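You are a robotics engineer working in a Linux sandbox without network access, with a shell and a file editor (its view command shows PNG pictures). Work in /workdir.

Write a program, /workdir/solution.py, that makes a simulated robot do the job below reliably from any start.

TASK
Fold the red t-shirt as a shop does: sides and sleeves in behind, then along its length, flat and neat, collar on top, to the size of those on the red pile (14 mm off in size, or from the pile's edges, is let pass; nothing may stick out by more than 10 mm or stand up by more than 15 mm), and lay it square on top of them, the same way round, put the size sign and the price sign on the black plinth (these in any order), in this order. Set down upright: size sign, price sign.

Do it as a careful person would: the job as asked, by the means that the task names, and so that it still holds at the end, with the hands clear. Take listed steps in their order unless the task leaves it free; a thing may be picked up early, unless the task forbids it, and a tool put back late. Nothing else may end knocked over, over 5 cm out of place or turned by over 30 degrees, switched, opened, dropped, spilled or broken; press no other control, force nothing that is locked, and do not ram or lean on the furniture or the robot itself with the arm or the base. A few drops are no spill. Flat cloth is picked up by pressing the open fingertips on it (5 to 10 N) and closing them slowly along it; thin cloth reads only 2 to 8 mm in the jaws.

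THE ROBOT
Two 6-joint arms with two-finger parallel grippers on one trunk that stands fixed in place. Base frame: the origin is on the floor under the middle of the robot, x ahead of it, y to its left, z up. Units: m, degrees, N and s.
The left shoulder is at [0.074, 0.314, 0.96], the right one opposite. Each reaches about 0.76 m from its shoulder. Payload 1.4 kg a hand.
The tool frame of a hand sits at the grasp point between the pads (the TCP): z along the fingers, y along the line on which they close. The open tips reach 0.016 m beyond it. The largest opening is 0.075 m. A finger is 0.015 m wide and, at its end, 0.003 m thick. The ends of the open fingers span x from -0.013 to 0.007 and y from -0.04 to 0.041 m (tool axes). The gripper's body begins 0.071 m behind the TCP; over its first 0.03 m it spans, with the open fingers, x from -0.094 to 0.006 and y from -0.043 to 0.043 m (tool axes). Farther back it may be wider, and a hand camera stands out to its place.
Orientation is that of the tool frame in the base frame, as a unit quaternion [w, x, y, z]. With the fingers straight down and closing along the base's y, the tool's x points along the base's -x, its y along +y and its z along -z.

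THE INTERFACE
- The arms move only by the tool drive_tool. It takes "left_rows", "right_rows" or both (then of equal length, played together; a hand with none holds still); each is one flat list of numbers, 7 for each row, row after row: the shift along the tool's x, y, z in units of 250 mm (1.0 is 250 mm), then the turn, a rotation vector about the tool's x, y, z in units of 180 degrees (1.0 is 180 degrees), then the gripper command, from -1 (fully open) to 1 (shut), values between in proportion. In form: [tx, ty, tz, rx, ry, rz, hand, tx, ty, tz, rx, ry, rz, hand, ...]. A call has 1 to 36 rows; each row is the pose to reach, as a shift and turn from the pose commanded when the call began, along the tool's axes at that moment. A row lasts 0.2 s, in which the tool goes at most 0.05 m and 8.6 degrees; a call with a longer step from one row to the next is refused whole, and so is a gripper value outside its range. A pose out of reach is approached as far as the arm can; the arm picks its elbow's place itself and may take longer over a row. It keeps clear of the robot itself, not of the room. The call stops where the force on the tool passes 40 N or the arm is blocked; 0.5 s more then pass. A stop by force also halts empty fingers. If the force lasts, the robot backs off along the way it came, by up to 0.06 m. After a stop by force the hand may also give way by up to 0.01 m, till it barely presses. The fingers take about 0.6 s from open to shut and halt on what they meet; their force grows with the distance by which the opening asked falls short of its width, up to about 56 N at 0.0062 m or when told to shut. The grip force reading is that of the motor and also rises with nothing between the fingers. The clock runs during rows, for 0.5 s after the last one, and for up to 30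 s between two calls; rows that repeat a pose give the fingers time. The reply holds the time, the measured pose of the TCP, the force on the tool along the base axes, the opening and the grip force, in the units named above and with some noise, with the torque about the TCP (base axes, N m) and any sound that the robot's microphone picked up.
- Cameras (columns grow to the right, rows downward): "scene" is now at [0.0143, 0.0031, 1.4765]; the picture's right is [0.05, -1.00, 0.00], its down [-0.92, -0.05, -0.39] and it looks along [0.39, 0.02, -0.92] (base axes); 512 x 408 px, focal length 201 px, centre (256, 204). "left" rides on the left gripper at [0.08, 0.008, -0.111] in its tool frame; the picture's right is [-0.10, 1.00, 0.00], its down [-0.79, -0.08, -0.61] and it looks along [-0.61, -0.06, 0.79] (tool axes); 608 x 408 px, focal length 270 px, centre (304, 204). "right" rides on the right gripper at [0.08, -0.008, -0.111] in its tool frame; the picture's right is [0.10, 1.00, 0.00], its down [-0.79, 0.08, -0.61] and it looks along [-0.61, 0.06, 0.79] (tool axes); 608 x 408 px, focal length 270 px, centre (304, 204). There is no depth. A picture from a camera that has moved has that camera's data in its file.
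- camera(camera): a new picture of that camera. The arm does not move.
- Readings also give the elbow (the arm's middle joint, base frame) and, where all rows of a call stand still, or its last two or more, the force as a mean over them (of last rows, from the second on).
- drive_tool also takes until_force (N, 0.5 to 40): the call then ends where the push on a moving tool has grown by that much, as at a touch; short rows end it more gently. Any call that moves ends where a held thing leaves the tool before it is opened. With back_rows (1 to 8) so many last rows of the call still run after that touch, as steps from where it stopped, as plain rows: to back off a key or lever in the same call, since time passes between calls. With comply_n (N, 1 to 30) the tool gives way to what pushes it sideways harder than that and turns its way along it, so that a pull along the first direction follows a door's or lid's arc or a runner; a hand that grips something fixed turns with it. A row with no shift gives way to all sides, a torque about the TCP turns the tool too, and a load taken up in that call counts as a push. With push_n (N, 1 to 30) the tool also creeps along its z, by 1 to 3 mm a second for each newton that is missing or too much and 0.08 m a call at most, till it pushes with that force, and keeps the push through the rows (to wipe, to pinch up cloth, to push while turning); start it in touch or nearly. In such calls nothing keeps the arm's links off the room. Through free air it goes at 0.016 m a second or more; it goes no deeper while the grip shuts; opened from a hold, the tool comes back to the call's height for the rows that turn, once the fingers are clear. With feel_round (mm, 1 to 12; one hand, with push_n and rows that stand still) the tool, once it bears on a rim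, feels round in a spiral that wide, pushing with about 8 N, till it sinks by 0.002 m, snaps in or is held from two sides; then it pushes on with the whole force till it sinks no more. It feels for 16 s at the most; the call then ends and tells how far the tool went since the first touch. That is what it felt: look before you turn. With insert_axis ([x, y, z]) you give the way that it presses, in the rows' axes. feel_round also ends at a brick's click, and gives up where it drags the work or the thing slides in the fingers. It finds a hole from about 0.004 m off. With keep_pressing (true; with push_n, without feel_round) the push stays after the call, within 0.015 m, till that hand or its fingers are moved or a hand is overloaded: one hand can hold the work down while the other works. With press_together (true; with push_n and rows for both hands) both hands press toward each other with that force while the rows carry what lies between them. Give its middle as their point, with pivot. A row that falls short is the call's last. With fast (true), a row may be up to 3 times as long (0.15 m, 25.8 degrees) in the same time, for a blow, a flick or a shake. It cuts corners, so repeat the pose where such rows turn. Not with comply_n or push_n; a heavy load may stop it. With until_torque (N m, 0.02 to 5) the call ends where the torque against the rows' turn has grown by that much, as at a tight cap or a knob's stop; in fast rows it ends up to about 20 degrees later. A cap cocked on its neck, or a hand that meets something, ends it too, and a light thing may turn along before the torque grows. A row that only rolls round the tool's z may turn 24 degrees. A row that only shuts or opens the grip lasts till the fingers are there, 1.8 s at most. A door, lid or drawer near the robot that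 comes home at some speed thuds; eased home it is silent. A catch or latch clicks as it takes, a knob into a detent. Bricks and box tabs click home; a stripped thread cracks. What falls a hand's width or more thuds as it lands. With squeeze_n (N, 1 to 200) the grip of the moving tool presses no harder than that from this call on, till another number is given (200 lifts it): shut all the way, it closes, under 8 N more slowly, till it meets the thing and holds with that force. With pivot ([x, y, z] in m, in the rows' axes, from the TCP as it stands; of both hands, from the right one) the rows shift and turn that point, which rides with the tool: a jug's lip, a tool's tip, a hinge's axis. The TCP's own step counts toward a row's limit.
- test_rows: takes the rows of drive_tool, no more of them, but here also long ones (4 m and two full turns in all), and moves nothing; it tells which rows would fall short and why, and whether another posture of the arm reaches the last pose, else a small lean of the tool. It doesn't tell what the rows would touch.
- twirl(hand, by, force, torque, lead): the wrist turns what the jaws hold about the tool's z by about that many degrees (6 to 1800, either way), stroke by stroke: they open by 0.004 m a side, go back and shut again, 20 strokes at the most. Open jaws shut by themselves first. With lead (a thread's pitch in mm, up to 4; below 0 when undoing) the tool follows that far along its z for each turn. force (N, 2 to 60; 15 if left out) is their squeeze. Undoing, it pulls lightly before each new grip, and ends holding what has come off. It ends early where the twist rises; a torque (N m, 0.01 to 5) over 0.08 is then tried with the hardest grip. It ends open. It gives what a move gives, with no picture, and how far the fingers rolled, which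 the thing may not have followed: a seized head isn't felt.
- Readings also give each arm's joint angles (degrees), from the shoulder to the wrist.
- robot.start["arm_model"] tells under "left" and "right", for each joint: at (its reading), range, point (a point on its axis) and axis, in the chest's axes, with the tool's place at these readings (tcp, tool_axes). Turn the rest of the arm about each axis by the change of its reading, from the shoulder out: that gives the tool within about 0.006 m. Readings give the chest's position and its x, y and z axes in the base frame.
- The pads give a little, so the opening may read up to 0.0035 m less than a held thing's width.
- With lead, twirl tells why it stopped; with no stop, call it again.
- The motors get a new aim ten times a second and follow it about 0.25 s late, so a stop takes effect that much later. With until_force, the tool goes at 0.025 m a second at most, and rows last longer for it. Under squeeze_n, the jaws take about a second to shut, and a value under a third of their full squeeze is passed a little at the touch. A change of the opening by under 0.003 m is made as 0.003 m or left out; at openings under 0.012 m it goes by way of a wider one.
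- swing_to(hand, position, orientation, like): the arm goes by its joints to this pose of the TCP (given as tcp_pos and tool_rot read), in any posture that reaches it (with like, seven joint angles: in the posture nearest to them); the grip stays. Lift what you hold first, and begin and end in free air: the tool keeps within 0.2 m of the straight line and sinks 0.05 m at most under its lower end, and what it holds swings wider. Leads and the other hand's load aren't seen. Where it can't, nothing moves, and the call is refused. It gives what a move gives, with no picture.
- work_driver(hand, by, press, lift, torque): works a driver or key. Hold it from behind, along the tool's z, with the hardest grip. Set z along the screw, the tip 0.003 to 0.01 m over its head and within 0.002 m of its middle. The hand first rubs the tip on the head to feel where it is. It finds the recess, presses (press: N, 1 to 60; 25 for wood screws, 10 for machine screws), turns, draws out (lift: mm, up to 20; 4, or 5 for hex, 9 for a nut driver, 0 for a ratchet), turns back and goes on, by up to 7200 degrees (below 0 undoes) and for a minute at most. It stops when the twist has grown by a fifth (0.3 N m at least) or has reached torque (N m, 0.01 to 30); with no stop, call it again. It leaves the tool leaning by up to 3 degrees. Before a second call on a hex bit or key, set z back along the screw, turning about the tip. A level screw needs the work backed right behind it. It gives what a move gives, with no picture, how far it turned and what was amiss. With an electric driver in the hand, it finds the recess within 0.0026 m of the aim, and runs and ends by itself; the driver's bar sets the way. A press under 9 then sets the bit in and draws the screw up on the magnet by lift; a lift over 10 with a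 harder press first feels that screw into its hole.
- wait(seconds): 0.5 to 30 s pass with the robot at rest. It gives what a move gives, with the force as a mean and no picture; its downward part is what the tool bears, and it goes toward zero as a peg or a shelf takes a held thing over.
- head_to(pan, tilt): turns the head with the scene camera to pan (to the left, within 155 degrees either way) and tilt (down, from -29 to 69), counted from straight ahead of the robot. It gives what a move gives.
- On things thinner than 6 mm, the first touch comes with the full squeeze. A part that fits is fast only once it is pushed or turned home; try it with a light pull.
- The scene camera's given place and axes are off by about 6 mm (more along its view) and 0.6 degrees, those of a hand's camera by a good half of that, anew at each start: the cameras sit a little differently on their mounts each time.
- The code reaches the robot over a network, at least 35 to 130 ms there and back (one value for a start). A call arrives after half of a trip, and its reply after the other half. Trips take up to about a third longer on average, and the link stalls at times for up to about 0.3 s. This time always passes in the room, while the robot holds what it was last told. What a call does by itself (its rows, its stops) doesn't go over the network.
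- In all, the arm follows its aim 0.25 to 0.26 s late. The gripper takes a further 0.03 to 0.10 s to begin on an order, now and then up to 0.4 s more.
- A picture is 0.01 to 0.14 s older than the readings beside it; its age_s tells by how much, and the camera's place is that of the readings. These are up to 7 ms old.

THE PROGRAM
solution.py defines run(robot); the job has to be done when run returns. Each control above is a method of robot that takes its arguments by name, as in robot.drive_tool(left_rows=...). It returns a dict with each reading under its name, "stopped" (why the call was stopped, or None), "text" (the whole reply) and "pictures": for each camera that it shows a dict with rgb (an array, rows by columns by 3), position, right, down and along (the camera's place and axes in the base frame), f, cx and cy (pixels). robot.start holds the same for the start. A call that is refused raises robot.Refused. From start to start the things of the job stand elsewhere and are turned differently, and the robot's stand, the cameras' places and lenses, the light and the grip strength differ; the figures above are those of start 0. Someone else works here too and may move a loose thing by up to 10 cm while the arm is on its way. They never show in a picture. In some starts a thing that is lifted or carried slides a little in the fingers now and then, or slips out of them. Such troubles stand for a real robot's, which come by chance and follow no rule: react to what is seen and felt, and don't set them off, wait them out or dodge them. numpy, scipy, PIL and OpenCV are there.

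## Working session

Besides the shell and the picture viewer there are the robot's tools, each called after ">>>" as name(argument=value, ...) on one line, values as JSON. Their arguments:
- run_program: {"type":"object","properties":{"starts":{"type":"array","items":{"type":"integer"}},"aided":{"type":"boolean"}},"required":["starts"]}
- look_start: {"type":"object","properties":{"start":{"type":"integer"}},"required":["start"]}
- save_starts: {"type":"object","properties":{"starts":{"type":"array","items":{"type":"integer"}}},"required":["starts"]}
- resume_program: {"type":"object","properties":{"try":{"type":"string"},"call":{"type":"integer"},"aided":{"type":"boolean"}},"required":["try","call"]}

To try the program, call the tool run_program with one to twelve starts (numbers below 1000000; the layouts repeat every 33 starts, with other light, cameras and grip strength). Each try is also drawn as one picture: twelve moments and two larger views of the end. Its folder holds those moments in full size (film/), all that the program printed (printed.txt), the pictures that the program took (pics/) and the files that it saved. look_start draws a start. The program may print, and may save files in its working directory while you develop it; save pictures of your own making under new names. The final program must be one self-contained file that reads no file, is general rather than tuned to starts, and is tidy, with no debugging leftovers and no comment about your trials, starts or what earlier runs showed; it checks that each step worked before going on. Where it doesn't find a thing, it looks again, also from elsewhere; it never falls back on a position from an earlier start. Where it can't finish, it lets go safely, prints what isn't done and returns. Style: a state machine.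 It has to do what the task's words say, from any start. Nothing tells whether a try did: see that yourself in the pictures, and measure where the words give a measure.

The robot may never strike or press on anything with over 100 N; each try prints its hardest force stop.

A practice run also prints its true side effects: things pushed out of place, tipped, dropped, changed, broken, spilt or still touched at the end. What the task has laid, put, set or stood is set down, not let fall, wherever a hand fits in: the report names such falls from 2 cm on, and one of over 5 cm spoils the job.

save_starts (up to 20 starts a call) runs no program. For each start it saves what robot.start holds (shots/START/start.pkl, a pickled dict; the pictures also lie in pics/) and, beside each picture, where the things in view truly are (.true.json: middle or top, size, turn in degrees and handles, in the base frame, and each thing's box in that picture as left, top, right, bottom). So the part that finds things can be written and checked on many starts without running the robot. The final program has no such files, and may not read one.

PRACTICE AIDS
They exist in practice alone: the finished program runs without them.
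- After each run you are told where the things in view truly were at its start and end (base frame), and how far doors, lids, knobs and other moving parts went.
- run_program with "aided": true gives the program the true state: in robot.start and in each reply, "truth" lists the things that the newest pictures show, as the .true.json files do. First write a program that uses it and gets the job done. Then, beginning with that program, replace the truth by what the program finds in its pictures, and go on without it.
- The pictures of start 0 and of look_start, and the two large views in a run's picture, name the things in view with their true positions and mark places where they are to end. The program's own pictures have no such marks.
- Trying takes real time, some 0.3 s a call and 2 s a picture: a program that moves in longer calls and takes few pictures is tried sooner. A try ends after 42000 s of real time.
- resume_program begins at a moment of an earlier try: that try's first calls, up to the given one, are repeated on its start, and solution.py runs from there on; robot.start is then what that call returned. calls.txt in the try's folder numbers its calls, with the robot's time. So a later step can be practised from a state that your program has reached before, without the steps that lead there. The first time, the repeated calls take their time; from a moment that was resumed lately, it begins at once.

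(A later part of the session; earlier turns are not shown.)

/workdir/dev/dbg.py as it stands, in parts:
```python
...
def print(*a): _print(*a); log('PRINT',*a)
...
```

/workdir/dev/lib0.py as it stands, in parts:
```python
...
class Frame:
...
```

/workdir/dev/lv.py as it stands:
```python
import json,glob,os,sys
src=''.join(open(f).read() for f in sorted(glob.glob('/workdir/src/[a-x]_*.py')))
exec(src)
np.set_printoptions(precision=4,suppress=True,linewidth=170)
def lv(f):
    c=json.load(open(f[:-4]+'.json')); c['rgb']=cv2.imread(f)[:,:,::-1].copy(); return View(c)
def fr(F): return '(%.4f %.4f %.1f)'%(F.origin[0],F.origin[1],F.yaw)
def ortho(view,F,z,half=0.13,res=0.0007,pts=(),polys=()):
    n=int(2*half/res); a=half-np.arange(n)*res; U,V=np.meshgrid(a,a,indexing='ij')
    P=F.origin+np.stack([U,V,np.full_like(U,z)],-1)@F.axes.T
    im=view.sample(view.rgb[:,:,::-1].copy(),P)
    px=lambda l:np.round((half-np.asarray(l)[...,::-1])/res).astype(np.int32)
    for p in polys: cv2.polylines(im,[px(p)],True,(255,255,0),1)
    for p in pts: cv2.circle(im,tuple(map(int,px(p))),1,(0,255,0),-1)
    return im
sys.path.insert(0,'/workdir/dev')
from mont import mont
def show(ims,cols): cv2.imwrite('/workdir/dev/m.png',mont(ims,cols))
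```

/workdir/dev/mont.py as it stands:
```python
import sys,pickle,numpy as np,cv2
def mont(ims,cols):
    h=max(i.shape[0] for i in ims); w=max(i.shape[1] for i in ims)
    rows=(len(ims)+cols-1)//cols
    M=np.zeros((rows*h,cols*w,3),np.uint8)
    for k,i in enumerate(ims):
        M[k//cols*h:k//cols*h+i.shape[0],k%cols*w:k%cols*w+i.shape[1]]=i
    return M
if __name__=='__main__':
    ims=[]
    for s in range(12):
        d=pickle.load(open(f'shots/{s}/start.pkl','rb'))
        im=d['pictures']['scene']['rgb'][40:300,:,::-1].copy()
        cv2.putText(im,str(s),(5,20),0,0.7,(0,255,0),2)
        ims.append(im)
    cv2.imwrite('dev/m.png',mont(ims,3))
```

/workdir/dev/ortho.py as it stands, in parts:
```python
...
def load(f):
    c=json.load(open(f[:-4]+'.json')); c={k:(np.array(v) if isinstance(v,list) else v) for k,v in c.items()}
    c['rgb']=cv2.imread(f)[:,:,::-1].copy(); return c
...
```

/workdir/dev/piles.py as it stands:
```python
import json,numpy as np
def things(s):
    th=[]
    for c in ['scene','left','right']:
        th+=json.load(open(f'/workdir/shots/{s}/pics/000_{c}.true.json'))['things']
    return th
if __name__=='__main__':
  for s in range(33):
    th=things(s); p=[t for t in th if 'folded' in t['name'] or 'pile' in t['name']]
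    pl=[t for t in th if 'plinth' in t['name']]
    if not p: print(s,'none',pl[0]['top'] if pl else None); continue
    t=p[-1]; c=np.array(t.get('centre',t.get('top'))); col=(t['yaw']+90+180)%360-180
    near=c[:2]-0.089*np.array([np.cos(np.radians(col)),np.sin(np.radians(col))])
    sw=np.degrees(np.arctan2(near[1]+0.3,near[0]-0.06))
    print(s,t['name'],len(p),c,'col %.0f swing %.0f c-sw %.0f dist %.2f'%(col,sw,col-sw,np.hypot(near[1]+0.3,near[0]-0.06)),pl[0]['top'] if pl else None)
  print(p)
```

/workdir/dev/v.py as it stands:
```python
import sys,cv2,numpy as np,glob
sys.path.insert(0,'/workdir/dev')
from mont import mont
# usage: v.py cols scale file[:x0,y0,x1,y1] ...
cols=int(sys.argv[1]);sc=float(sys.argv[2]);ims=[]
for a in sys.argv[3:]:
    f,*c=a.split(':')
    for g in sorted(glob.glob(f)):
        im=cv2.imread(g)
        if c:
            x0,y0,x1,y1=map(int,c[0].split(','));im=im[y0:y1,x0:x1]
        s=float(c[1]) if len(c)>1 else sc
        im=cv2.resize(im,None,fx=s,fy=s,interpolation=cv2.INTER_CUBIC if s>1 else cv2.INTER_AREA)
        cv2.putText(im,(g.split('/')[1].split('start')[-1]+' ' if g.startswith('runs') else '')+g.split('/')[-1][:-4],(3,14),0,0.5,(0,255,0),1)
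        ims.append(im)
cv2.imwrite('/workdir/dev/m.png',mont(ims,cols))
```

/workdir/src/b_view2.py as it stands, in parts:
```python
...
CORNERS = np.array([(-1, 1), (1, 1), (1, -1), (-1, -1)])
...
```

>>> run_program(starts=[2013,2020,2026,2029,2032,2033,2039,2045,2047,2048,2051,2056], aided=true)

```text
start 2013: the program ran to its end; ended at 316 s after 162 calls; force stops 0; side effects: none; picture: runs/049_start2013/film.png
truly, at the start (base frame, m): red t-shirt middle [0.572, 0.029, 0.742], its own corners (two of the hem, then the upper outer ends) [[0.392, -0.109, 0.742], [0.387, 0.16, 0.745], [0.655, 0.24, 0.743], [0.663, -0.179, 0.743]], the middle of its top edge [0.732, 0.032, 0.742], 100% lying open; size sign middle [0.403, 0.256, 0.761], turned -17.0 degrees; black plinth top [0.415, -0.34, 0.755], turned -90.0 degrees; price sign middle [0.531, 0.432, 0.761], turned -111.0 degrees; folded red t-shirt middle [0.573, -0.278, 0.77], turned -105.0 degrees; folded red t-shirt middle [0.57, -0.282, 0.75], turned -108.0 degrees
truly, at the end (base frame, m): red t-shirt middle [0.418, 0.068, 0.752], its own corners (two of the hem, then the upper outer ends) [[0.505, 0.1, 0.75], [0.489, 0.047, 0.75], [0.44, 0.094, 0.753], [0.414, 0.045, 0.745]], the middle of its top edge [0.497, 0.063, 0.75], 29% lying open; size sign middle [0.419, 0.394, 0.761], turned 1.0 degrees; black plinth top [0.415, -0.34, 0.755], turned -90.0 degrees; price sign middle [0.531, 0.432, 0.761], turned -111.0 degrees
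line_up: the hand was stopped while sliding the t-shirt
The hands could not be taken away: the left arm was stopped on its way
Not done: laying it on the pile, putting the signs on the plinth

start 2020: the program ran to its end; ended at 347 s after 174 calls; force stops 0; side effects: none; picture: runs/049_start2020/film.png
truly, at the start (base frame, m): red t-shirt middle [0.538, -0.023, 0.742], its own corners (two of the hem, then the upper outer ends) [[0.35, -0.15, 0.742], [0.364, 0.119, 0.744], [0.635, 0.181, 0.743], [0.616, -0.236, 0.743]], the middle of its top edge [0.698, -0.031, 0.742], 100% lying open; size sign middle [0.366, 0.262, 0.761], turned 30.0 degrees; black plinth top [0.365, -0.44, 0.755], turned -90.0 degrees; price sign middle [0.405, 0.138, 0.761], turned 33.0 degrees; folded red t-shirt middle [0.583, -0.371, 0.77], turned -101.0 degrees; folded red t-shirt middle [0.58, -0.375, 0.75], turned -103.0 degrees
truly, at the end (base frame, m): red t-shirt middle [0.406, 0.065, 0.753], its own corners (two of the hem, then the upper outer ends) [[0.486, 0.086, 0.749], [0.487, 0.043, 0.756], [0.396, 0.119, 0.756], [0.417, 0.042, 0.745]], the middle of its top edge [0.482, 0.056, 0.759], 28% lying open; size sign middle [0.369, 0.358, 0.761], turned 0.0 degrees; black plinth top [0.365, -0.44, 0.755], turned -90.0 degrees; price sign middle [0.487, 0.386, 0.761], turned 1.0 degrees
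line_up: the hand was stopped while sliding the t-shirt
The hands could not be taken away: the left arm was stopped on its way
Not done: laying it on the pile, putting the signs on the plinth

start 2026: the program ran to its end; ended at 345 s after 176 calls; force stops 0; side effects: none; picture: runs/049_start2026/film.png
truly, at the start (base frame, m): red t-shirt middle [0.573, -0.032, 0.742], its own corners (two of the hem, then the upper outer ends) [[0.416, -0.194, 0.742], [0.372, 0.072, 0.745], [0.626, 0.189, 0.743], [0.694, -0.224, 0.743]], the middle of its top edge [0.732, -0.006, 0.742], 100% lying open; size sign middle [0.374, 0.251, 0.761], turned -173.0 degrees; black plinth top [0.415, -0.39, 0.755], turned -90.0 degrees; price sign middle [0.435, 0.171, 0.761], turned -61.0 degrees
truly, at the end (base frame, m): red t-shirt middle [0.42, 0.07, 0.752], its own corners (two of the hem, then the upper outer ends) [[0.503, 0.081, 0.756], [0.498, 0.027, 0.749], [0.441, 0.103, 0.761], [0.4, 0.065, 0.745]], the middle of its top edge [0.499, 0.076, 0.749], 29% lying open; size sign middle [0.424, 0.394, 0.761], turned -179.0 degrees; black plinth top [0.415, -0.39, 0.755], turned -90.0 degrees; price sign middle [0.541, 0.394, 0.761], turned 91.0 degrees
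line_up: the hand was stopped while sliding the t-shirt
The hands could not be taken away: the left arm was stopped on its way
Not done: laying it on the pile, putting the signs on the plinth

start 2029: the program ran to its end; ended at 296 s after 155 calls; force stops 0; side effects: none; picture: runs/049_start2029/film.png
truly, at the start (base frame, m): red t-shirt middle [0.521, 0.005, 0.742], its own corners (two of the hem, then the upper outer ends) [[0.341, -0.134, 0.742], [0.336, 0.136, 0.745], [0.604, 0.216, 0.743], [0.613, -0.202, 0.743]], the middle of its top edge [0.681, 0.008, 0.742], 100% lying open; size sign middle [0.439, 0.212, 0.761], turned 163.0 degrees; black plinth top [0.415, -0.34, 0.755], turned -90.0 degrees; price sign middle [0.411, 0.391, 0.761], turned -156.0 degrees
truly, at the end (base frame, m): red t-shirt middle [0.416, 0.071, 0.753], its own corners (two of the hem, then the upper outer ends) [[0.504, 0.11, 0.757], [0.487, 0.066, 0.749], [0.448, 0.099, 0.754], [0.393, 0.035, 0.749]], the middle of its top edge [0.5, 0.065, 0.75], 28% lying open; size sign middle [0.509, 0.431, 0.761], turned -178.0 degrees; black plinth top [0.415, -0.34, 0.755], turned -90.0 degrees; price sign middle [0.411, 0.391, 0.761], turned -156.0 degrees
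line_up: the hand was stopped while sliding the t-shirt
The hands could not be taken away: the left arm was stopped on its way
Not done: laying it on the pile, putting the signs on the plinth

start 2032: the program ran to its end; ended at 801 s after 366 calls; force stops 0; side effects: none; picture: runs/049_start2032/film.png
truly, at the start (base frame, m): red t-shirt middle [0.588, -0.093, 0.742], its own corners (two of the hem, then the upper outer ends) [[0.416, -0.241, 0.742], [0.396, 0.028, 0.745], [0.659, 0.122, 0.743], [0.691, -0.295, 0.743]], the middle of its top edge [0.748, -0.081, 0.742], 100% lying open; size sign middle [0.396, 0.2, 0.761], turned -114.0 degrees; black plinth top [0.415, -0.44, 0.755], turned -90.0 degrees; price sign middle [0.482, 0.339, 0.761], turned 150.0 degrees
truly, at the end (base frame, m): red t-shirt middle [0.565, -0.44, 0.791], its own corners (two of the hem, then the upper outer ends) [[0.629, -0.381, 0.79], [0.668, -0.45, 0.792], [0.563, -0.404, 0.797], [0.547, -0.449, 0.787]], the middle of its top edge [0.64, -0.408, 0.787], 30% lying open; size sign middle [0.416, -0.399, 0.776], turned 90.0 degrees; black plinth top [0.415, -0.44, 0.755], turned -90.0 degrees; price sign middle [0.416, -0.487, 0.776], turned 90.0 degrees
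The job is done.

start 2033: the program ran to its end; ended at 347 s after 178 calls; force stops 0; side effects: none; picture: runs/049_start2033/film.png
truly, at the start (base frame, m): red t-shirt middle [0.543, -0.04, 0.742], its own corners (two of the hem, then the upper outer ends) [[0.353, -0.165, 0.742], [0.368, 0.104, 0.745], [0.642, 0.164, 0.743], [0.619, -0.254, 0.743]], the middle of its top edge [0.703, -0.049, 0.742], 100% lying open; size sign middle [0.423, 0.208, 0.761], turned -69.0 degrees; black plinth top [0.415, -0.49, 0.755], turned -90.0 degrees; price sign middle [0.506, 0.129, 0.761], turned -42.0 degrees
truly, at the end (base frame, m): red t-shirt middle [0.423, 0.072, 0.752], its own corners (two of the hem, then the upper outer ends) [[0.508, 0.1, 0.752], [0.498, 0.037, 0.748], [0.436, 0.114, 0.754], [0.427, 0.051, 0.745]], the middle of its top edge [0.506, 0.072, 0.747], 28% lying open; size sign middle [0.422, 0.392, 0.761], turned 1.0 degrees; black plinth top [0.415, -0.49, 0.755], turned -90.0 degrees; price sign middle [0.537, 0.395, 0.761], turned 1.0 degrees
line_up: the hand was stopped while sliding the t-shirt
The hands could not be taken away: the left arm was stopped on its way
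Not done: laying it on the pile, putting the signs on the plinth

start 2039: the program ran to its end; ended at 155 s after 91 calls; force stops 0; side effects: none; picture: runs/049_start2039/film.png
truly, at the start (base frame, m): red t-shirt middle [0.439, -0.088, 0.742], its own corners (two of the hem, then the upper outer ends) [[0.24, -0.197, 0.742], [0.277, 0.07, 0.745], [0.554, 0.107, 0.743], [0.497, -0.308, 0.743]], the middle of its top edge [0.598, -0.111, 0.742], 100% lying open; size sign middle [0.375, 0.163, 0.761], turned -49.0 degrees; black plinth top [0.265, -0.49, 0.755], turned -90.0 degrees; price sign middle [0.565, 0.15, 0.761], turned 113.0 degrees; folded red t-shirt middle [0.443, -0.471, 0.77], turned -123.0 degrees; folded red t-shirt middle [0.44, -0.465, 0.75], turned -125.0 degrees
truly, at the end (base frame, m): red t-shirt middle [0.424, -0.027, 0.742], its own corners (two of the hem, then the upper outer ends) [[0.225, -0.125, 0.742], [0.272, 0.14, 0.744], [0.55, 0.161, 0.742], [0.469, -0.249, 0.743]], the middle of its top edge [0.581, -0.058, 0.742], 100% lying open; size sign middle [0.366, 0.356, 0.761], turned 0.0 degrees; black plinth top [0.265, -0.49, 0.755], turned -90.0 degrees; price sign middle [0.487, 0.384, 0.761], turned -180.0 degrees; folded red t-shirt middle [0.443, -0.471, 0.77], turned -123.0 degrees; folded red t-shirt middle [0.44, -0.465, 0.75], turned -125.0 degrees
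centre_shirt: the hands were stopped while sliding the t-shirt
The hands could not be taken away: the right arm was stopped on its way
Not done: folding the t-shirt, laying it on the pile, putting the signs on the plinth

start 2045: the program ran to its end; ended at 300 s after 151 calls; force stops 0; side effects: none; picture: runs/049_start2045/film.png
truly, at the start (base frame, m): red t-shirt middle [0.52, 0.085, 0.742], its own corners (two of the hem, then the upper outer ends) [[0.317, -0.017, 0.742], [0.363, 0.248, 0.745], [0.641, 0.276, 0.743], [0.571, -0.136, 0.743]], the middle of its top edge [0.678, 0.058, 0.742], 100% lying open; size sign middle [0.317, 0.37, 0.761], turned 116.0 degrees; black plinth top [0.315, -0.29, 0.755], turned -90.0 degrees; price sign middle [0.5, 0.466, 0.761], turned -26.0 degrees; folded red t-shirt middle [0.501, -0.23, 0.77], turned -77.0 degrees; folded red t-shirt middle [0.498, -0.222, 0.75], turned -80.0 degrees
truly, at the end (base frame, m): red t-shirt middle [0.396, 0.065, 0.752], its own corners (two of the hem, then the upper outer ends) [[0.479, 0.098, 0.751], [0.465, 0.042, 0.751], [0.42, 0.098, 0.754], [0.394, 0.015, 0.75]], the middle of its top edge [0.483, 0.068, 0.75], 28% lying open; size sign middle [0.317, 0.37, 0.761], turned 116.0 degrees; black plinth top [0.315, -0.29, 0.755], turned -90.0 degrees; price sign middle [0.5, 0.466, 0.761], turned -26.0 degrees
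line_up: the hand was stopped while sliding the t-shirt
The hands could not be taken away: the left arm was stopped on its way
Not done: laying it on the pile, putting the signs on the plinth

start 2047: the program ran to its end; ended at 640 s after 299 calls; force stops 0; side effects: none; picture: runs/049_start2047/film.png
truly, at the start (base frame, m): red t-shirt middle [0.494, -0.059, 0.742], its own corners (two of the hem, then the upper outer ends) [[0.298, -0.172, 0.742], [0.327, 0.095, 0.745], [0.604, 0.14, 0.743], [0.558, -0.276, 0.743]], the middle of its top edge [0.653, -0.076, 0.742], 100% lying open; size sign middle [0.399, 0.316, 0.761], turned -104.0 degrees; black plinth top [0.315, -0.44, 0.755], turned -90.0 degrees; price sign middle [0.472, 0.218, 0.761], turned -118.0 degrees; folded red t-shirt middle [0.488, -0.425, 0.77], turned -94.0 degrees; folded red t-shirt middle [0.484, -0.426, 0.75], turned -97.0 degrees
truly, at the end (base frame, m): red t-shirt middle [0.482, -0.422, 0.792], its own corners (two of the hem, then the upper outer ends) [[0.579, -0.407, 0.792], [0.562, -0.484, 0.792], [0.494, -0.406, 0.79], [0.455, -0.418, 0.792]], the middle of its top edge [0.555, -0.436, 0.786], 31% lying open; size sign middle [0.313, -0.485, 0.776], turned 90.0 degrees; black plinth top [0.315, -0.44, 0.755], turned -90.0 degrees; price sign middle [0.313, -0.399, 0.776], turned 91.0 degrees; folded red t-shirt middle [0.501, -0.428, 0.77], turned -105.0 degrees; folded red t-shirt middle [0.503, -0.425, 0.75], turned -99.0 degrees
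The job is done.

start 2048: the program ran to its end; ended at 299 s after 150 calls; force stops 0; side effects: none; picture: runs/049_start2048/film.png
truly, at the start (base frame, m): red t-shirt middle [0.473, 0.026, 0.742], its own corners (two of the hem, then the upper outer ends) [[0.303, -0.124, 0.742], [0.279, 0.144, 0.745], [0.541, 0.242, 0.743], [0.579, -0.174, 0.743]], the middle of its top edge [0.633, 0.041, 0.742], 100% lying open; size sign middle [0.25, 0.457, 0.761], turned -86.0 degrees; black plinth top [0.265, -0.34, 0.755], turned -90.0 degrees; price sign middle [0.262, 0.312, 0.761], turned 153.0 degrees; folded red t-shirt middle [0.518, -0.334, 0.77], turned -97.0 degrees; folded red t-shirt middle [0.515, -0.337, 0.75], turned -99.0 degrees
truly, at the end (base frame, m): red t-shirt middle [0.4, 0.07, 0.752], its own corners (two of the hem, then the upper outer ends) [[0.482, 0.101, 0.749], [0.473, 0.045, 0.751], [0.413, 0.109, 0.754], [0.392, 0.056, 0.745]], the middle of its top edge [0.48, 0.06, 0.752], 29% lying open; size sign middle [0.25, 0.457, 0.761], turned -86.0 degrees; black plinth top [0.265, -0.34, 0.755], turned -90.0 degrees; price sign middle [0.262, 0.312, 0.761], turned 153.0 degrees
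line_up: the hand was stopped while sliding the t-shirt
The hands could not be taken away: the left arm was stopped on its way
Not done: laying it on the pile, putting the signs on the plinth

start 2051: the program ran to its end; ended at 314 s after 163 calls; force stops 0; side effects: none; picture: runs/049_start2051/film.png
truly, at the start (base frame, m): red t-shirt middle [0.512, 0.01, 0.742], its own corners (two of the hem, then the upper outer ends) [[0.347, -0.146, 0.742], [0.315, 0.122, 0.745], [0.573, 0.228, 0.743], [0.624, -0.187, 0.743]], the middle of its top edge [0.671, 0.03, 0.742], 100% lying open; size sign middle [0.466, 0.455, 0.761], turned -97.0 degrees; black plinth top [0.365, -0.34, 0.755], turned -90.0 degrees; price sign middle [0.373, 0.26, 0.761], turned -153.0 degrees; folded red t-shirt middle [0.579, -0.304, 0.77], turned -90.0 degrees; folded red t-shirt middle [0.576, -0.302, 0.75], turned -93.0 degrees
truly, at the end (base frame, m): red t-shirt middle [0.404, 0.067, 0.751], its own corners (two of the hem, then the upper outer ends) [[0.479, 0.098, 0.749], [0.486, 0.034, 0.755], [0.411, 0.108, 0.753], [0.413, 0.04, 0.745]], the middle of its top edge [0.485, 0.057, 0.746], 29% lying open; size sign middle [0.466, 0.455, 0.761], turned -97.0 degrees; black plinth top [0.365, -0.34, 0.755], turned -90.0 degrees; price sign middle [0.364, 0.356, 0.761], turned -179.0 degrees
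line_up: the hand was stopped while sliding the t-shirt
The hands could not be taken away: the left arm was stopped on its way
Not done: laying it on the pile, putting the signs on the plinth

start 2056: the program ran to its end; ended at 314 s after 164 calls; force stops 0; side effects: none; picture: runs/049_start2056/film.png
truly, at the start (base frame, m): red t-shirt middle [0.46, 0.024, 0.742], its own corners (two of the hem, then the upper outer ends) [[0.278, -0.111, 0.742], [0.277, 0.158, 0.745], [0.547, 0.233, 0.743], [0.548, -0.185, 0.743]], the middle of its top edge [0.62, 0.024, 0.742], 100% lying open; size sign middle [0.38, 0.393, 0.761], turned 164.0 degrees; black plinth top [0.315, -0.44, 0.755], turned -90.0 degrees; price sign middle [0.589, 0.198, 0.761], turned -84.0 degrees
truly, at the end (base frame, m): red t-shirt middle [0.396, 0.066, 0.751], its own corners (two of the hem, then the upper outer ends) [[0.477, 0.09, 0.749], [0.484, 0.029, 0.754], [0.398, 0.107, 0.753], [0.411, 0.041, 0.745]], the middle of its top edge [0.473, 0.055, 0.746], 30% lying open; size sign middle [0.38, 0.393, 0.761], turned 164.0 degrees; black plinth top [0.315, -0.44, 0.755], turned -90.0 degrees; price sign middle [0.497, 0.388, 0.761], turned -18.0 degrees
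line_up: the hand was stopped while sliding the t-shirt
The hands could not be taken away: the left arm was stopped on its way
Not done: laying it on the pile, putting the signs on the plinth
```

```bash
cd /workdir; for s in 2013 2048 2039; do echo == $s; grep -B4 -A6 NOTOK runs/049_start$s/log.txt | grep '#' | cut -c1-330; done; tail -12 runs/049_start2048/calls.txt | cut -c1-200
```

```text
== 2013
  #148 t=293.6 l n=24 tip=[519.3  14.6  78. ] d=[ 1. -1. -1.] z=[ 0.32 -0.01 -0.95] F=[-8.1, 5.2, -0.1] w=75.0 gf=0.0 wall=1231   
  #149 t=294.8 l n=3 tip=[519.2  14.5  35.6] d=[ 1. -1.  2.] z=[ 0.31 -0.01 -0.95] F=[0.4, -0.6, 2.1] w=75.0 gf=0.1 wall=1233   
  #150 t=296.4 l n=5 tip=[518.8  15.3   6.1] d=[1. 0. 7.] z=[ 0.31 -0.01 -0.95] F=[-0.2, -1.7, 10.7] w=75.0 gf=0.1 wall=1249   
  #154 t=302.9 l n=14 tip=[426.1  60.8   8.1] d=[22. -9.  9.] z=[ 0.39 -0.03 -0.92] F=[4.9, -3.3, 7.6] w=74.7 gf=0.0 wall=1364   NOTOK
  #155 t=304.2 r n=3 tip=[ 188.5 -565.5  232.4] d=[-0.  1. -1.] z=[ 0.02  0.01 -1.  ] F=[1.6, -2.8, 0.8] w=59.8 gf=0.0 wall=1390 {'squeeze_n': 200}  
  #156 t=305.0 r n=1 tip=[ 188.5 -565.5  232.4] d=[-0.  1. -1.] z=[ 0.02  0.01 -1.  ] F=[1.3, -2.4, 0.5] w=59.8 gf=0.0 wall=1404   
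  #157 t=306.2 l n=3 tip=[426.1  60.8   8.1] d=[0. 0. 0.] z=[ 0.39 -0.03 -0.92] F=[4.5, -2.2, 8.0] w=74.7 gf=0.0 wall=1428 {'squeeze_n': 200}  
  #158 t=307.6 l n=4 tip=[414.   67.2 109.7] d=[-11.   6. -10.] z=[ 0.31  0.01 -0.95] F=[-0.2, 0.7, -3.4] w=75.0 gf=0.1 wall=1450   
  #162 t=315.5 l n=20 tip=[187.4 576.1 262.6] d=[-1. -0. 28.] z=[-0.06  0.08 -0.99] F=[-0.4, -0.8, -2.0] w=75.0 gf=0.0 wall=1461   NOTOK
== 2048
  #136 t=276.6 l n=24 tip=[517.7 -12.3  79.1] d=[-1. -0.  0.] z=[ 0.37 -0.08 -0.93] F=[-10.0, 7.1, -0.5] w=75.0 gf=0.0 wall=1264   
  #137 t=277.8 l n=3 tip=[518.5 -12.7  35.4] d=[-0. -0.  1.] z=[ 0.35 -0.07 -0.93] F=[-7.9, 5.6, 0.7] w=75.0 gf=0.0 wall=1266   
  #138 t=279.5 l n=5 tip=[519.  -12.7   5.8] d=[ 0. -0.  7.] z=[ 0.36 -0.07 -0.93] F=[3.7, -2.9, 9.4] w=75.0 gf=0.1 wall=1284   
  #142 t=286.5 l n=16 tip=[412.9  59.9   7.5] d=[ 20. -10.   8.] z=[ 0.43 -0.09 -0.9 ] F=[3.5, -2.8, 6.5] w=75.0 gf=0.0 wall=1424   NOTOK
  #143 t=288.0 r n=3 tip=[ 184.6 -579.   232.8] d=[ 1. -1. -1.] z=[-0.03 -0.08 -1.  ] F=[0.7, -0.1, -1.1] w=60.2 gf=0.1 wall=1457 {'squeeze_n': 200}  
  #144 t=288.8 r n=1 tip=[ 184.6 -579.   232.8] d=[ 1. -1. -1.] z=[-0.03 -0.08 -1.  ] F=[1.2, -0.1, -0.3] w=60.2 gf=0.1 wall=1474   
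  #145 t=290.0 l n=3 tip=[412.9  59.9   7.5] d=[0. 0. 0.] z=[ 0.43 -0.09 -0.9 ] F=[4.1, -2.0, 6.8] w=75.0 gf=0.0 wall=1498 {'squeeze_n': 200}  
  #146 t=291.4 l n=4 tip=[400.   68.3 109.4] d=[-12.   8. -10.] z=[ 0.35 -0.05 -0.93] F=[-0.9, -0.3, -2.9] w=75.0 gf=0.1 wall=1518   
  #150 t=299.2 l n=19 tip=[188.3 576.9 258.3] d=[-1.  1. 26.] z=[-0.08  0.1  -0.99] F=[2.3, 2.1, 1.1] w=75.0 gf=0.0 wall=1528   NOTOK
== 2039
  #77 t=130.7 l n=3 tip=[307.7  35.1  23.2] d=[-0.  0.  1.] z=[ 0. -0. -1.] F=[-0.7, 0.6, 2.4] w=40.3 gf=0.1 wall=183   
  #77 t=130.7 r n=3 tip=[ 280.6 -162.8   22.2] d=[-1.  1.  0.] z=[ 0.  0. -1.] F=[1.0, 1.2, 0.9] w=40.0 gf=0.1 wall=183   
  #78 t=132.1 l n=4 tip=[307.   34.8   1.2] d=[-1. -0.  4.] z=[-0. -0. -1.] F=[-1.3, 2.3, 8.7] w=40.3 gf=0.0 wall=192   
  #78 t=132.1 r n=4 tip=[ 280.4 -162.3    1.7] d=[-1.  1.  5.] z=[-0.01  0.01 -1.  ] F=[-0.6, -0.9, 20.5] w=40.0 gf=0.1 wall=192   
  #82 t=137.2 l n=6 tip=[304.1  88.    1.8] d=[ -1. -11.   5.] z=[-0.01 -0.05 -1.  ] F=[1.6, -5.8, 9.3] w=40.0 gf=0.0 wall=282   NOTOK
  #82 t=137.2 r n=6 tip=[ 288.2 -111.8    3.9] d=[-16. -11.   7.] z=[-0.06 -0.04 -1.  ] F=[-2.4, -4.6, 13.5] w=39.6 gf=0.0 wall=282   NOTOK
  #84 t=140.1 r n=4 tip=[ 295.5 -103.   111.6] d=[ 7.  8. -8.] z=[-0.01  0.01 -1.  ] F=[-1.6, -2.0, -0.8] w=69.8 gf=0.1 wall=348   
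  #85 t=141.5 l n=3 tip=[303.5  88.9   2.1] d=[-1.  1.  0.] z=[-0.01 -0.05 -1.  ] F=[1.1, -4.9, 11.7] w=69.8 gf=0.0 wall=385 {'squeeze_n': 200}  
  #86 t=142.9 l n=4 tip=[302.9  94.9 113.5] d=[-1.  6. -6.] z=[-0.01 -0.01 -1.  ] F=[0.3, 1.2, -2.5] w=69.8 gf=0.0 wall=400   
  #87 t=147.2 l n=18 tip=[183.7 577.8 247.3] d=[ 2.  1. 15.] z=[-0.    0.09 -1.  ] F=[-1.3, -3.4, -3.4] w=69.8 gf=0.0 wall=406   
  #91 t=154.6 r n=17 tip=[ 187.1 -565.5  203.7] d=[ -6.   4. -31.] z=[ 0.09 -0.   -1.  ] F=[-1.4, 3.2, -1.1] w=69.8 gf=0.0 wall=414   NOTOK
139 283.3 s drive_tool
140 284.4 s wait
141 285.4 s wait
142 286.5 s wait
143 288.0 s drive_tool
144 288.8 s drive_tool
145 290.0 s drive_tool
146 291.4 s drive_tool
147 295.9 s drive_tool
148 297.0 s wait
149 298.1 s wait
150 299.2 s wait
```

```bash
cd /workdir; for s in 2032 2047; do echo == $s; grep -E 'PUSH|MEAS|PRINT|package|TRUE (end|fetch_pile) [TB] |TRUE end shirt' runs/049_start$s/log.txt | uniq | awk '!seen[$0]++' | cut -c1-170; done; cat dev/h27.py
```

```text
== 2032
  package (0.5243 -0.0087 -10.0) want (0.5126 -0.0052 -8.0) size [162. 171.]
  package (0.4119 0.0664 4.8) want (0.4010 0.0700 0.0) size [165. 171.]
  TRUE fetch_pile T [0.568, -0.46, 0.77] -56.0 0
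  TRUE fetch_pile B [0.561, -0.46, 0.75] -59.0 0
  PUSH right open 16 z [ 0.64  0.18 -0.75] (0.5492 -0.4645 34.1) -> (0.5331 -0.3456 21.3) goal (0.4802 -0.1200 4.0) offset -40
  TRUE fetch_pile T [0.554, -0.355, 0.77] -83.0 0
  TRUE fetch_pile B [0.547, -0.354, 0.75] -82.0 0
  PUSH right open 36 z [ 0.25  0.17 -0.95] (0.5355 -0.3606 10.5) -> (0.5210 -0.2819 10.5) goal (0.4802 -0.1200 4.0) offset -0
  TRUE fetch_pile T [0.545, -0.285, 0.77] -80.0 0
  TRUE fetch_pile B [0.538, -0.283, 0.75] -78.0 0
  PUSH right open 72 z [ 0.11  0.15 -0.98] (0.5237 -0.2892 13.8) -> (0.4983 -0.2055 8.9) goal (0.4802 -0.1200 4.0) offset 3
  TRUE fetch_pile T [0.526, -0.208, 0.77] -80.0 0
  TRUE fetch_pile B [0.521, -0.206, 0.75] -79.0 0
  PUSH right open 75 z [-0.03  0.12 -0.99] (0.5055 -0.2119 12.7) -> (0.4802 -0.1200 4.0) goal (0.4802 -0.1200 4.0) offset 2
  TRUE fetch_pile T [0.503, -0.124, 0.77] -84.0 0
  TRUE fetch_pile B [0.497, -0.12, 0.75] -82.0 0
MEAS pk (0.4119 0.0664 4.8) u [-91. 112.] v [-121.   88.] size [[203. 209.]]
  package (0.4123 0.0664 4.9) want (0.4119 0.0664 4.8) size [166. 172.]
MEAS laid (0.4816 -0.1260 8.0) u [-102.   80.] v [-81.  92.] size [[182. 173.]]
  TRUE end shirt [0.484, -0.119, 0.792] top 0.816 own [[0.565, -0.087, 0.79], [0.576, -0.164, 0.792]] neck [0.564, -0.115, 0.787]
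  TRUE end T [0.503, -0.124, 0.77] -84.0 0
  TRUE end B [0.497, -0.12, 0.75] -82.0 0
  PUSH right open 75 z [ 0.1  -0.21 -0.97] (0.4770 -0.1271 8.5) -> (0.5541 -0.2673 9.1) goal (0.5611 -0.4662 34.2) offset -30
  TRUE fetch_pile T [0.563, -0.259, 0.77] -91.0 0
  TRUE fetch_pile B [0.557, -0.259, 0.75] -88.0 0
  PUSH right open 75 z [ 0.07 -0.22 -0.97] (0.5364 -0.2625 1.7) -> (0.5548 -0.3810 -4.0) goal (0.5611 -0.4662 34.2) offset -10
  TRUE fetch_pile T [0.569, -0.377, 0.77] -102.0 0
  TRUE fetch_pile B [0.561, -0.38, 0.75] -101.0 0
  PUSH right open 72 z [ 0.17  0.2  -0.96] (0.5431 -0.3780 -9.8) -> (0.5521 -0.3493 -5.1) goal (0.5611 -0.4662 34.2) offset -0
  TRUE fetch_pile T [0.571, -0.355, 0.77] -93.0 0
  TRUE fetch_pile B [0.563, -0.36, 0.75] -95.0 0
  PUSH right open 75 z [-0.01 -0.22 -0.97] (0.5453 -0.3582 -2.1) -> (0.5460 -0.3882 4.5) goal (0.5611 -0.4662 34.2) offset -20
  TRUE fetch_pile T [0.571, -0.377, 0.77] -90.0 0
  TRUE fetch_pile B [0.563, -0.38, 0.75] -93.0 0
  PUSH right open 75 z [ 0.   -0.22 -0.97] (0.5448 -0.3808 0.1) -> (0.5475 -0.4107 10.1) goal (0.5611 -0.4662 34.2) offset -30
  TRUE fetch_pile T [0.571, -0.399, 0.77] -89.0 0
  TRUE fetch_pile B [0.563, -0.401, 0.75] -92.0 0
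  PUSH right open 36 z [ 0.27  0.23 -0.94] (0.5448 -0.4025 0.5) -> (0.5503 -0.3730 -1.3) goal (0.5611 -0.4662 34.2) offset -20
  TRUE fetch_pile T [0.572, -0.38, 0.77] -88.0 0
  TRUE fetch_pile B [0.565, -0.382, 0.75] -91.0 0
  PUSH right open 75 z [ 0.01 -0.22 -0.97] (0.5459 -0.3839 1.4) -> (0.5492 -0.4137 11.3) goal (0.5611 -0.4662 34.2) offset -30
  TRUE fetch_pile T [0.573, -0.404, 0.77] -86.0 0
  TRUE fetch_pile B [0.567, -0.406, 0.75] -90.0 0
  PUSH right open 48 z [-0.19 -0.23 -0.95] (0.5471 -0.4087 2.4) -> (0.5478 -0.4387 20.2) goal (0.5611 -0.4662 34.2) offset -40
  TRUE fetch_pile T [0.576, -0.427, 0.77] -70.0 0
  TRUE fetch_pile B [0.571, -0.424, 0.75] -75.0 0
  PUSH right open 19 z [ 0.5   0.18 -0.85] (0.5513 -0.4358 19.5) -> (0.5477 -0.4061 14.3) goal (0.5611 -0.4662 34.2) offset -30
  TRUE fetch_pile T [0.576, -0.409, 0.77] -76.0 0
  TRUE fetch_pile B [0.571, -0.41, 0.75] -79.0 0
  PUSH right open 48 z [-0.11 -0.38 -0.92] (0.5505 -0.4179 14.0) -> (0.5555 -0.4475 25.2) goal (0.5611 -0.4662 34.2) offset -20
  TRUE fetch_pile T [0.582, -0.436, 0.77] -66.0 0
  TRUE fetch_pile B [0.577, -0.436, 0.75] -72.0 0
  PUSH right open 19 z [ 0.53  0.1  -0.84] (0.5584 -0.4464 22.4) -> (0.5486 -0.4180 15.8) goal (0.5611 -0.4662 34.2) offset -20
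  TRUE fetch_pile T [0.579, -0.416, 0.77] -75.0 0
  TRUE fetch_pile B [0.574, -0.418, 0.75] -79.0 0
  PUSH right open 29 z [-0.23 -0.41 -0.88] (0.5539 -0.4260 14.2) -> (0.5590 -0.4555 25.4) goal (0.5611 -0.4662 34.2) offset -20
MEAS final (0.5624 -0.4501 25.5) u [-92.  81.] v [-77.  98.] size [[173. 175.]]
  TRUE end shirt [0.565, -0.44, 0.791] top 0.814 own [[0.629, -0.381, 0.79], [0.668, -0.45, 0.792]] neck [0.64, -0.408, 0.787]
  TRUE end T [0.586, -0.439, 0.77] -63.0 0
  TRUE end B [0.581, -0.44, 0.75] -69.0 0
PRINT The job is done.
== 2047
  package (0.5260 -0.0133 -2.3) want (0.5115 -0.0124 -5.7) size [161. 168.]
  package (0.4147 0.0648 -0.4) want (0.4000 0.0700 0.0) size [163. 168.]
  TRUE fetch_pile T [0.488, -0.425, 0.77] -94.0 0
  TRUE fetch_pile B [0.484, -0.426, 0.75] -97.0 0
  PUSH right open 75 z [ 0.08  0.12 -0.99] (0.4815 -0.4260 -3.7) -> (0.4809 -0.2728 0.1) goal (0.4700 -0.1200 4.0) offset 5
  TRUE fetch_pile T [0.492, -0.28, 0.77] -86.0 0
  TRUE fetch_pile B [0.491, -0.278, 0.75] -87.0 0
  PUSH right open 75 z [-0.01  0.12 -0.99] (0.4865 -0.2826 5.0) -> (0.4779 -0.2014 4.5) goal (0.4700 -0.1200 4.0) offset 1
  TRUE fetch_pile T [0.487, -0.207, 0.77] -82.0 0
  TRUE fetch_pile B [0.485, -0.202, 0.75] -82.0 0
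  PUSH right open 75 z [-0.02  0.12 -0.99] (0.4813 -0.2096 9.4) -> (0.4700 -0.1200 4.0) goal (0.4700 -0.1200 4.0) offset -5
  TRUE fetch_pile T [0.477, -0.128, 0.77] -83.0 0
  TRUE fetch_pile B [0.475, -0.123, 0.75] -83.0 0
MEAS pk (0.4147 0.0648 -0.4) u [-91. 112.] v [-123.   86.] size [[203. 210.]]
  package (0.4146 0.0647 -0.6) want (0.4147 0.0648 -0.4) size [163. 168.]
MEAS laid (0.4716 -0.1294 8.4) u [-98.  76.] v [-87.  88.] size [[173. 175.]]
  TRUE end shirt [0.458, -0.128, 0.793] top 0.819 own [[0.542, -0.078, 0.792], [0.555, -0.156, 0.791]] neck [0.53, -0.114, 0.786]
  TRUE end T [0.477, -0.128, 0.77] -83.0 0
  TRUE end B [0.475, -0.123, 0.75] -83.0 0
  PUSH right open 72 z [ 0.18 -0.19 -0.96] (0.4690 -0.1336 11.3) -> (0.4850 -0.2794 3.7) goal (0.4815 -0.4260 -3.9) offset 6
  TRUE fetch_pile T [0.513, -0.266, 0.77] -85.0 0
  TRUE fetch_pile B [0.512, -0.249, 0.75] -79.0 0
  PUSH right open 75 z [ 0.06 -0.22 -0.97] (0.5063 -0.2587 15.0) -> (0.5008 -0.3434 5.6) goal (0.4815 -0.4260 -3.9) offset 31
  TRUE fetch_pile T [0.514, -0.345, 0.77] -93.0 0
  TRUE fetch_pile B [0.516, -0.333, 0.75] -87.0 0
  PUSH right open 61 z [ 0.02 -0.22 -0.97] (0.5083 -0.3390 6.3) -> (0.4815 -0.4260 -3.9) goal (0.4815 -0.4260 -3.9) offset 38
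MEAS final (0.4961 -0.4230 -5.9) u [-95.  85.] v [-100.   87.] size [[180. 187.]]
  TRUE end shirt [0.482, -0.422, 0.792] top 0.818 own [[0.579, -0.407, 0.792], [0.562, -0.484, 0.792]] neck [0.555, -0.436, 0.786]
  TRUE end T [0.501, -0.428, 0.77] -105.0 0
  TRUE end B [0.503, -0.425, 0.75] -99.0 0
PRINT The job is done.
exec(open('/workdir/dev/lv.py').read())
ims=[]; box=CORNERS*(0.089,0.0815)
for d in sorted(glob.glob('runs/%s_start*/'%sys.argv[1])):
    S=[s for s in json.load(open(d+'states.json')) if s['state']=='return_pile'][0]['job']['pile']['F']; pl=Frame(S[:2],S[2])
    g=lambda n:sorted(glob.glob(d+'v*_%s.png'%n))
    ims+=[cv2.imread(f) for f in g('carry_r')]+[cv2.imread(g('finalside_r')[0]),ortho(lv(g('finaltop_r')[0]),pl,0.06,res=0.00064,polys=[box]),ortho(lv(g('final_s')[0]),pl,0.06,res=0.00064,polys=[box])]
show(ims,3)
```

View /workdir/runs/049_start2047/film.png

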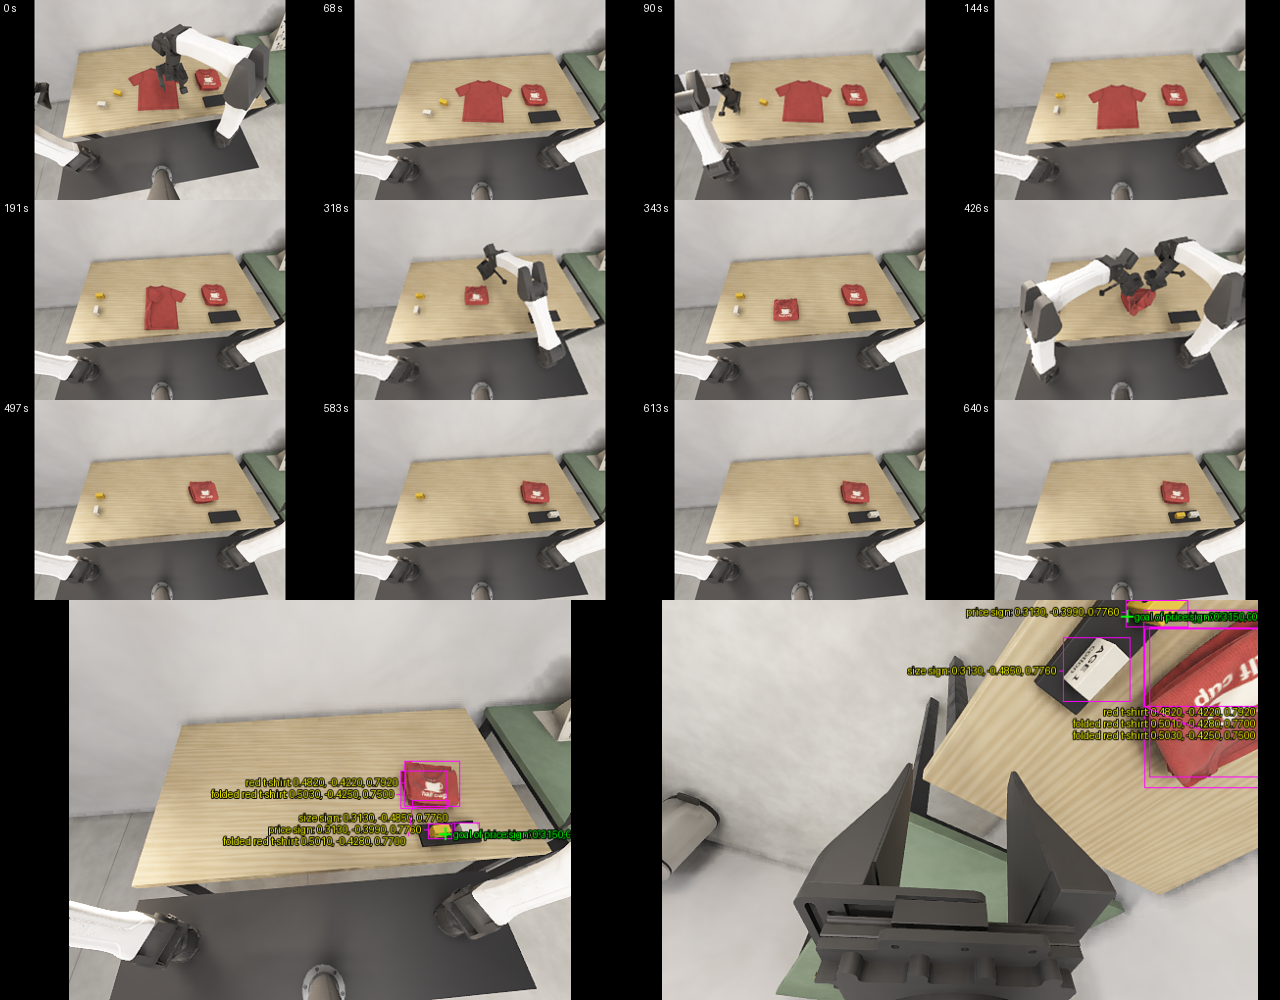

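```bash
cd /workdir; cat > dev/h34.py <<'E'
exec(open('/workdir/dev/lv.py').read())
import re
# h34 RUN names cols res [starts]
ims=[]; box=CORNERS*(0.089,0.0815); names=sys.argv[2].split(','); res=float(sys.argv[4])/1000
for d in sorted(glob.glob('runs/%s_start*/'%sys.argv[1])):
    n=d.split('start')[-1][:-1]
    if len(sys.argv)>5 and n not in sys.argv[5:]: continue
    L=open(d+'log.txt').read()
    for name in names:
        if name.endswith('side'):
            for f in glob.glob(d+'v*_%s_?.png'%name): k=int(0.26/res); ims.append(cv2.resize(cv2.imread(f)[:300,150:450],(k,k),interpolation=cv2.INTER_AREA))
            continue
        for m in re.findall(r'pic (v\d+_%stop_\w)\nMEAS \w+ \((\S+) (\S+) (\S+)\)'%name,L):
            F=Frame((float(m[1]),float(m[2])),float(m[3])); im=ortho(lv(d+m[0]+'.png'),F,0.012 if name.startswith('pk') else 0.052,res=res,polys=[box]); cv2.putText(im,n+' '+name,(2,12),0,0.45,(255,0,0),1); ims.append(im)
show(ims,int(sys.argv[3]))
E
python3 dev/h34.py 049 pk,laid,final,finalside 4 0.7
```

```text
(no output)
```

View /workdir/dev/m.png

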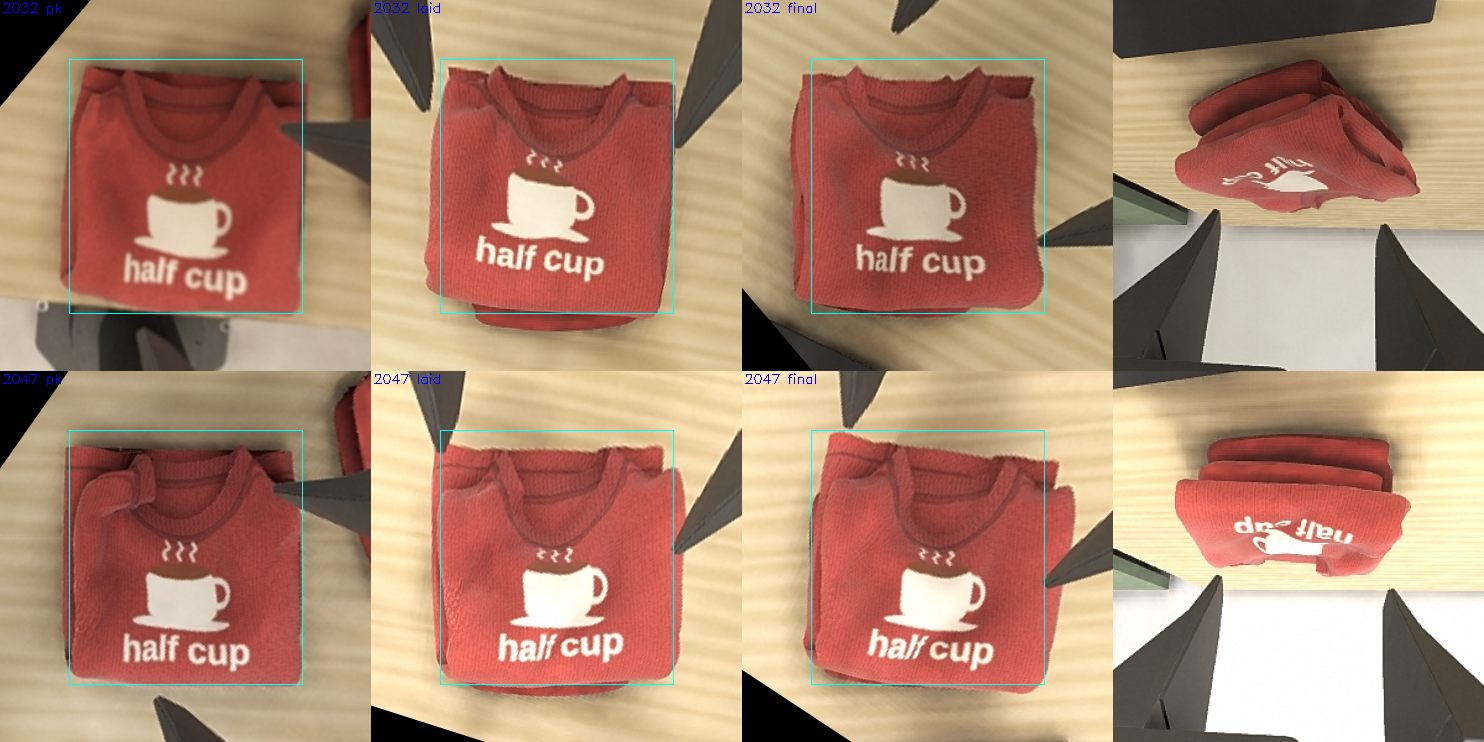

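```bash
cd /workdir; python3 - <<'E'
import json,glob
for t in json.load(open(glob.glob('shots/1/pics/*scene.true.json')[0]) if glob.glob('shots/1/pics/*scene.true.json') else open(glob.glob('shots/1/*scene*true.json')[0]))['things'] if 0 else []: pass
import sys; sys.path.insert(0,'dev')
from piles import things
for t in things(1):
    if 'shirt' in t['name']: print(t)
E
python3 dev/v.py 2 1.2 'runs/049_start2047/v*_pktop_l.png' 'runs/049_start2032/v*_pktop_l.png' start0/pics/000_right.png start0/pics/000_scene.png
```

```text
{'name': 'red t-shirt', 'centre': [0.494, -0.059, 0.742], 'corners': [[0.558, -0.276, 0.743], [0.604, 0.14, 0.743], [0.327, 0.095, 0.745], [0.298, -0.172, 0.742]], 'top_z': 0.749, 'own_corners': [[0.298, -0.172, 0.742], [0.327, 0.095, 0.745], [0.604, 0.14, 0.743], [0.558, -0.276, 0.743]], 'lies_open': 1.0, 'neck': [0.653, -0.076, 0.742], 'box': [191, 161, 289, 245]}
{'name': 'folded red t-shirt', 'centre': [0.488, -0.425, 0.77], 'size': [0.163, 0.178, 0.02], 'yaw': -94.0, 'tilt': 0, 'foot_top_z': [0.76, 0.78], 'box': [320, 165, 368, 202]}
{'name': 'folded red t-shirt', 'centre': [0.484, -0.426, 0.75], 'size': [0.163, 0.178, 0.02], 'yaw': -97.0, 'tilt': 0, 'foot_top_z': [0.738, 0.762], 'box': [318, 172, 364, 206]}
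{'name': 'red t-shirt', 'centre': [0.494, -0.059, 0.742], 'corners': [[0.558, -0.276, 0.743], [0.604, 0.14, 0.743], [0.327, 0.095, 0.745], [0.298, -0.172, 0.742]], 'top_z': 0.749, 'own_corners': [[0.298, -0.172, 0.742], [0.327, 0.095, 0.745], [0.604, 0.14, 0.743], [0.558, -0.276, 0.743]], 'lies_open': 1.0, 'neck': [0.653, -0.076, 0.742], 'box': [0, 165, 139, 307]}
{'name': 'folded red t-shirt', 'centre': [0.488, -0.425, 0.77], 'size': [0.163, 0.178, 0.02], 'yaw': -94.0, 'tilt': 0, 'foot_top_z': [0.76, 0.78]}
{'name': 'folded red t-shirt', 'centre': [0.484, -0.426, 0.75], 'size': [0.163, 0.178, 0.02], 'yaw': -97.0, 'tilt': 0, 'foot_top_z': [0.738, 0.762]}
{'name': 'red t-shirt', 'centre': [0.494, -0.059, 0.742], 'corners': [[0.558, -0.276, 0.743], [0.604, 0.14, 0.743], [0.327, 0.095, 0.745], [0.298, -0.172, 0.742]], 'top_z': 0.749, 'own_corners': [[0.298, -0.172, 0.742], [0.327, 0.095, 0.745], [0.604, 0.14, 0.743], [0.558, -0.276, 0.743]], 'lies_open': 1.0, 'neck': [0.653, -0.076, 0.742], 'box': [231, 60, 486, 282]}
{'name': 'folded red t-shirt', 'centre': [0.488, -0.425, 0.77], 'size': [0.163, 0.178, 0.02], 'yaw': -94.0, 'tilt': 0, 'foot_top_z': [0.76, 0.78], 'box': [0, 123, 135, 240]}
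{'name': 'folded red t-shirt', 'centre': [0.484, -0.426, 0.75], 'size': [0.163, 0.178, 0.02], 'yaw': -97.0, 'tilt': 0, 'foot_top_z': [0.738, 0.762], 'box': [0, 110, 143, 225]}
```

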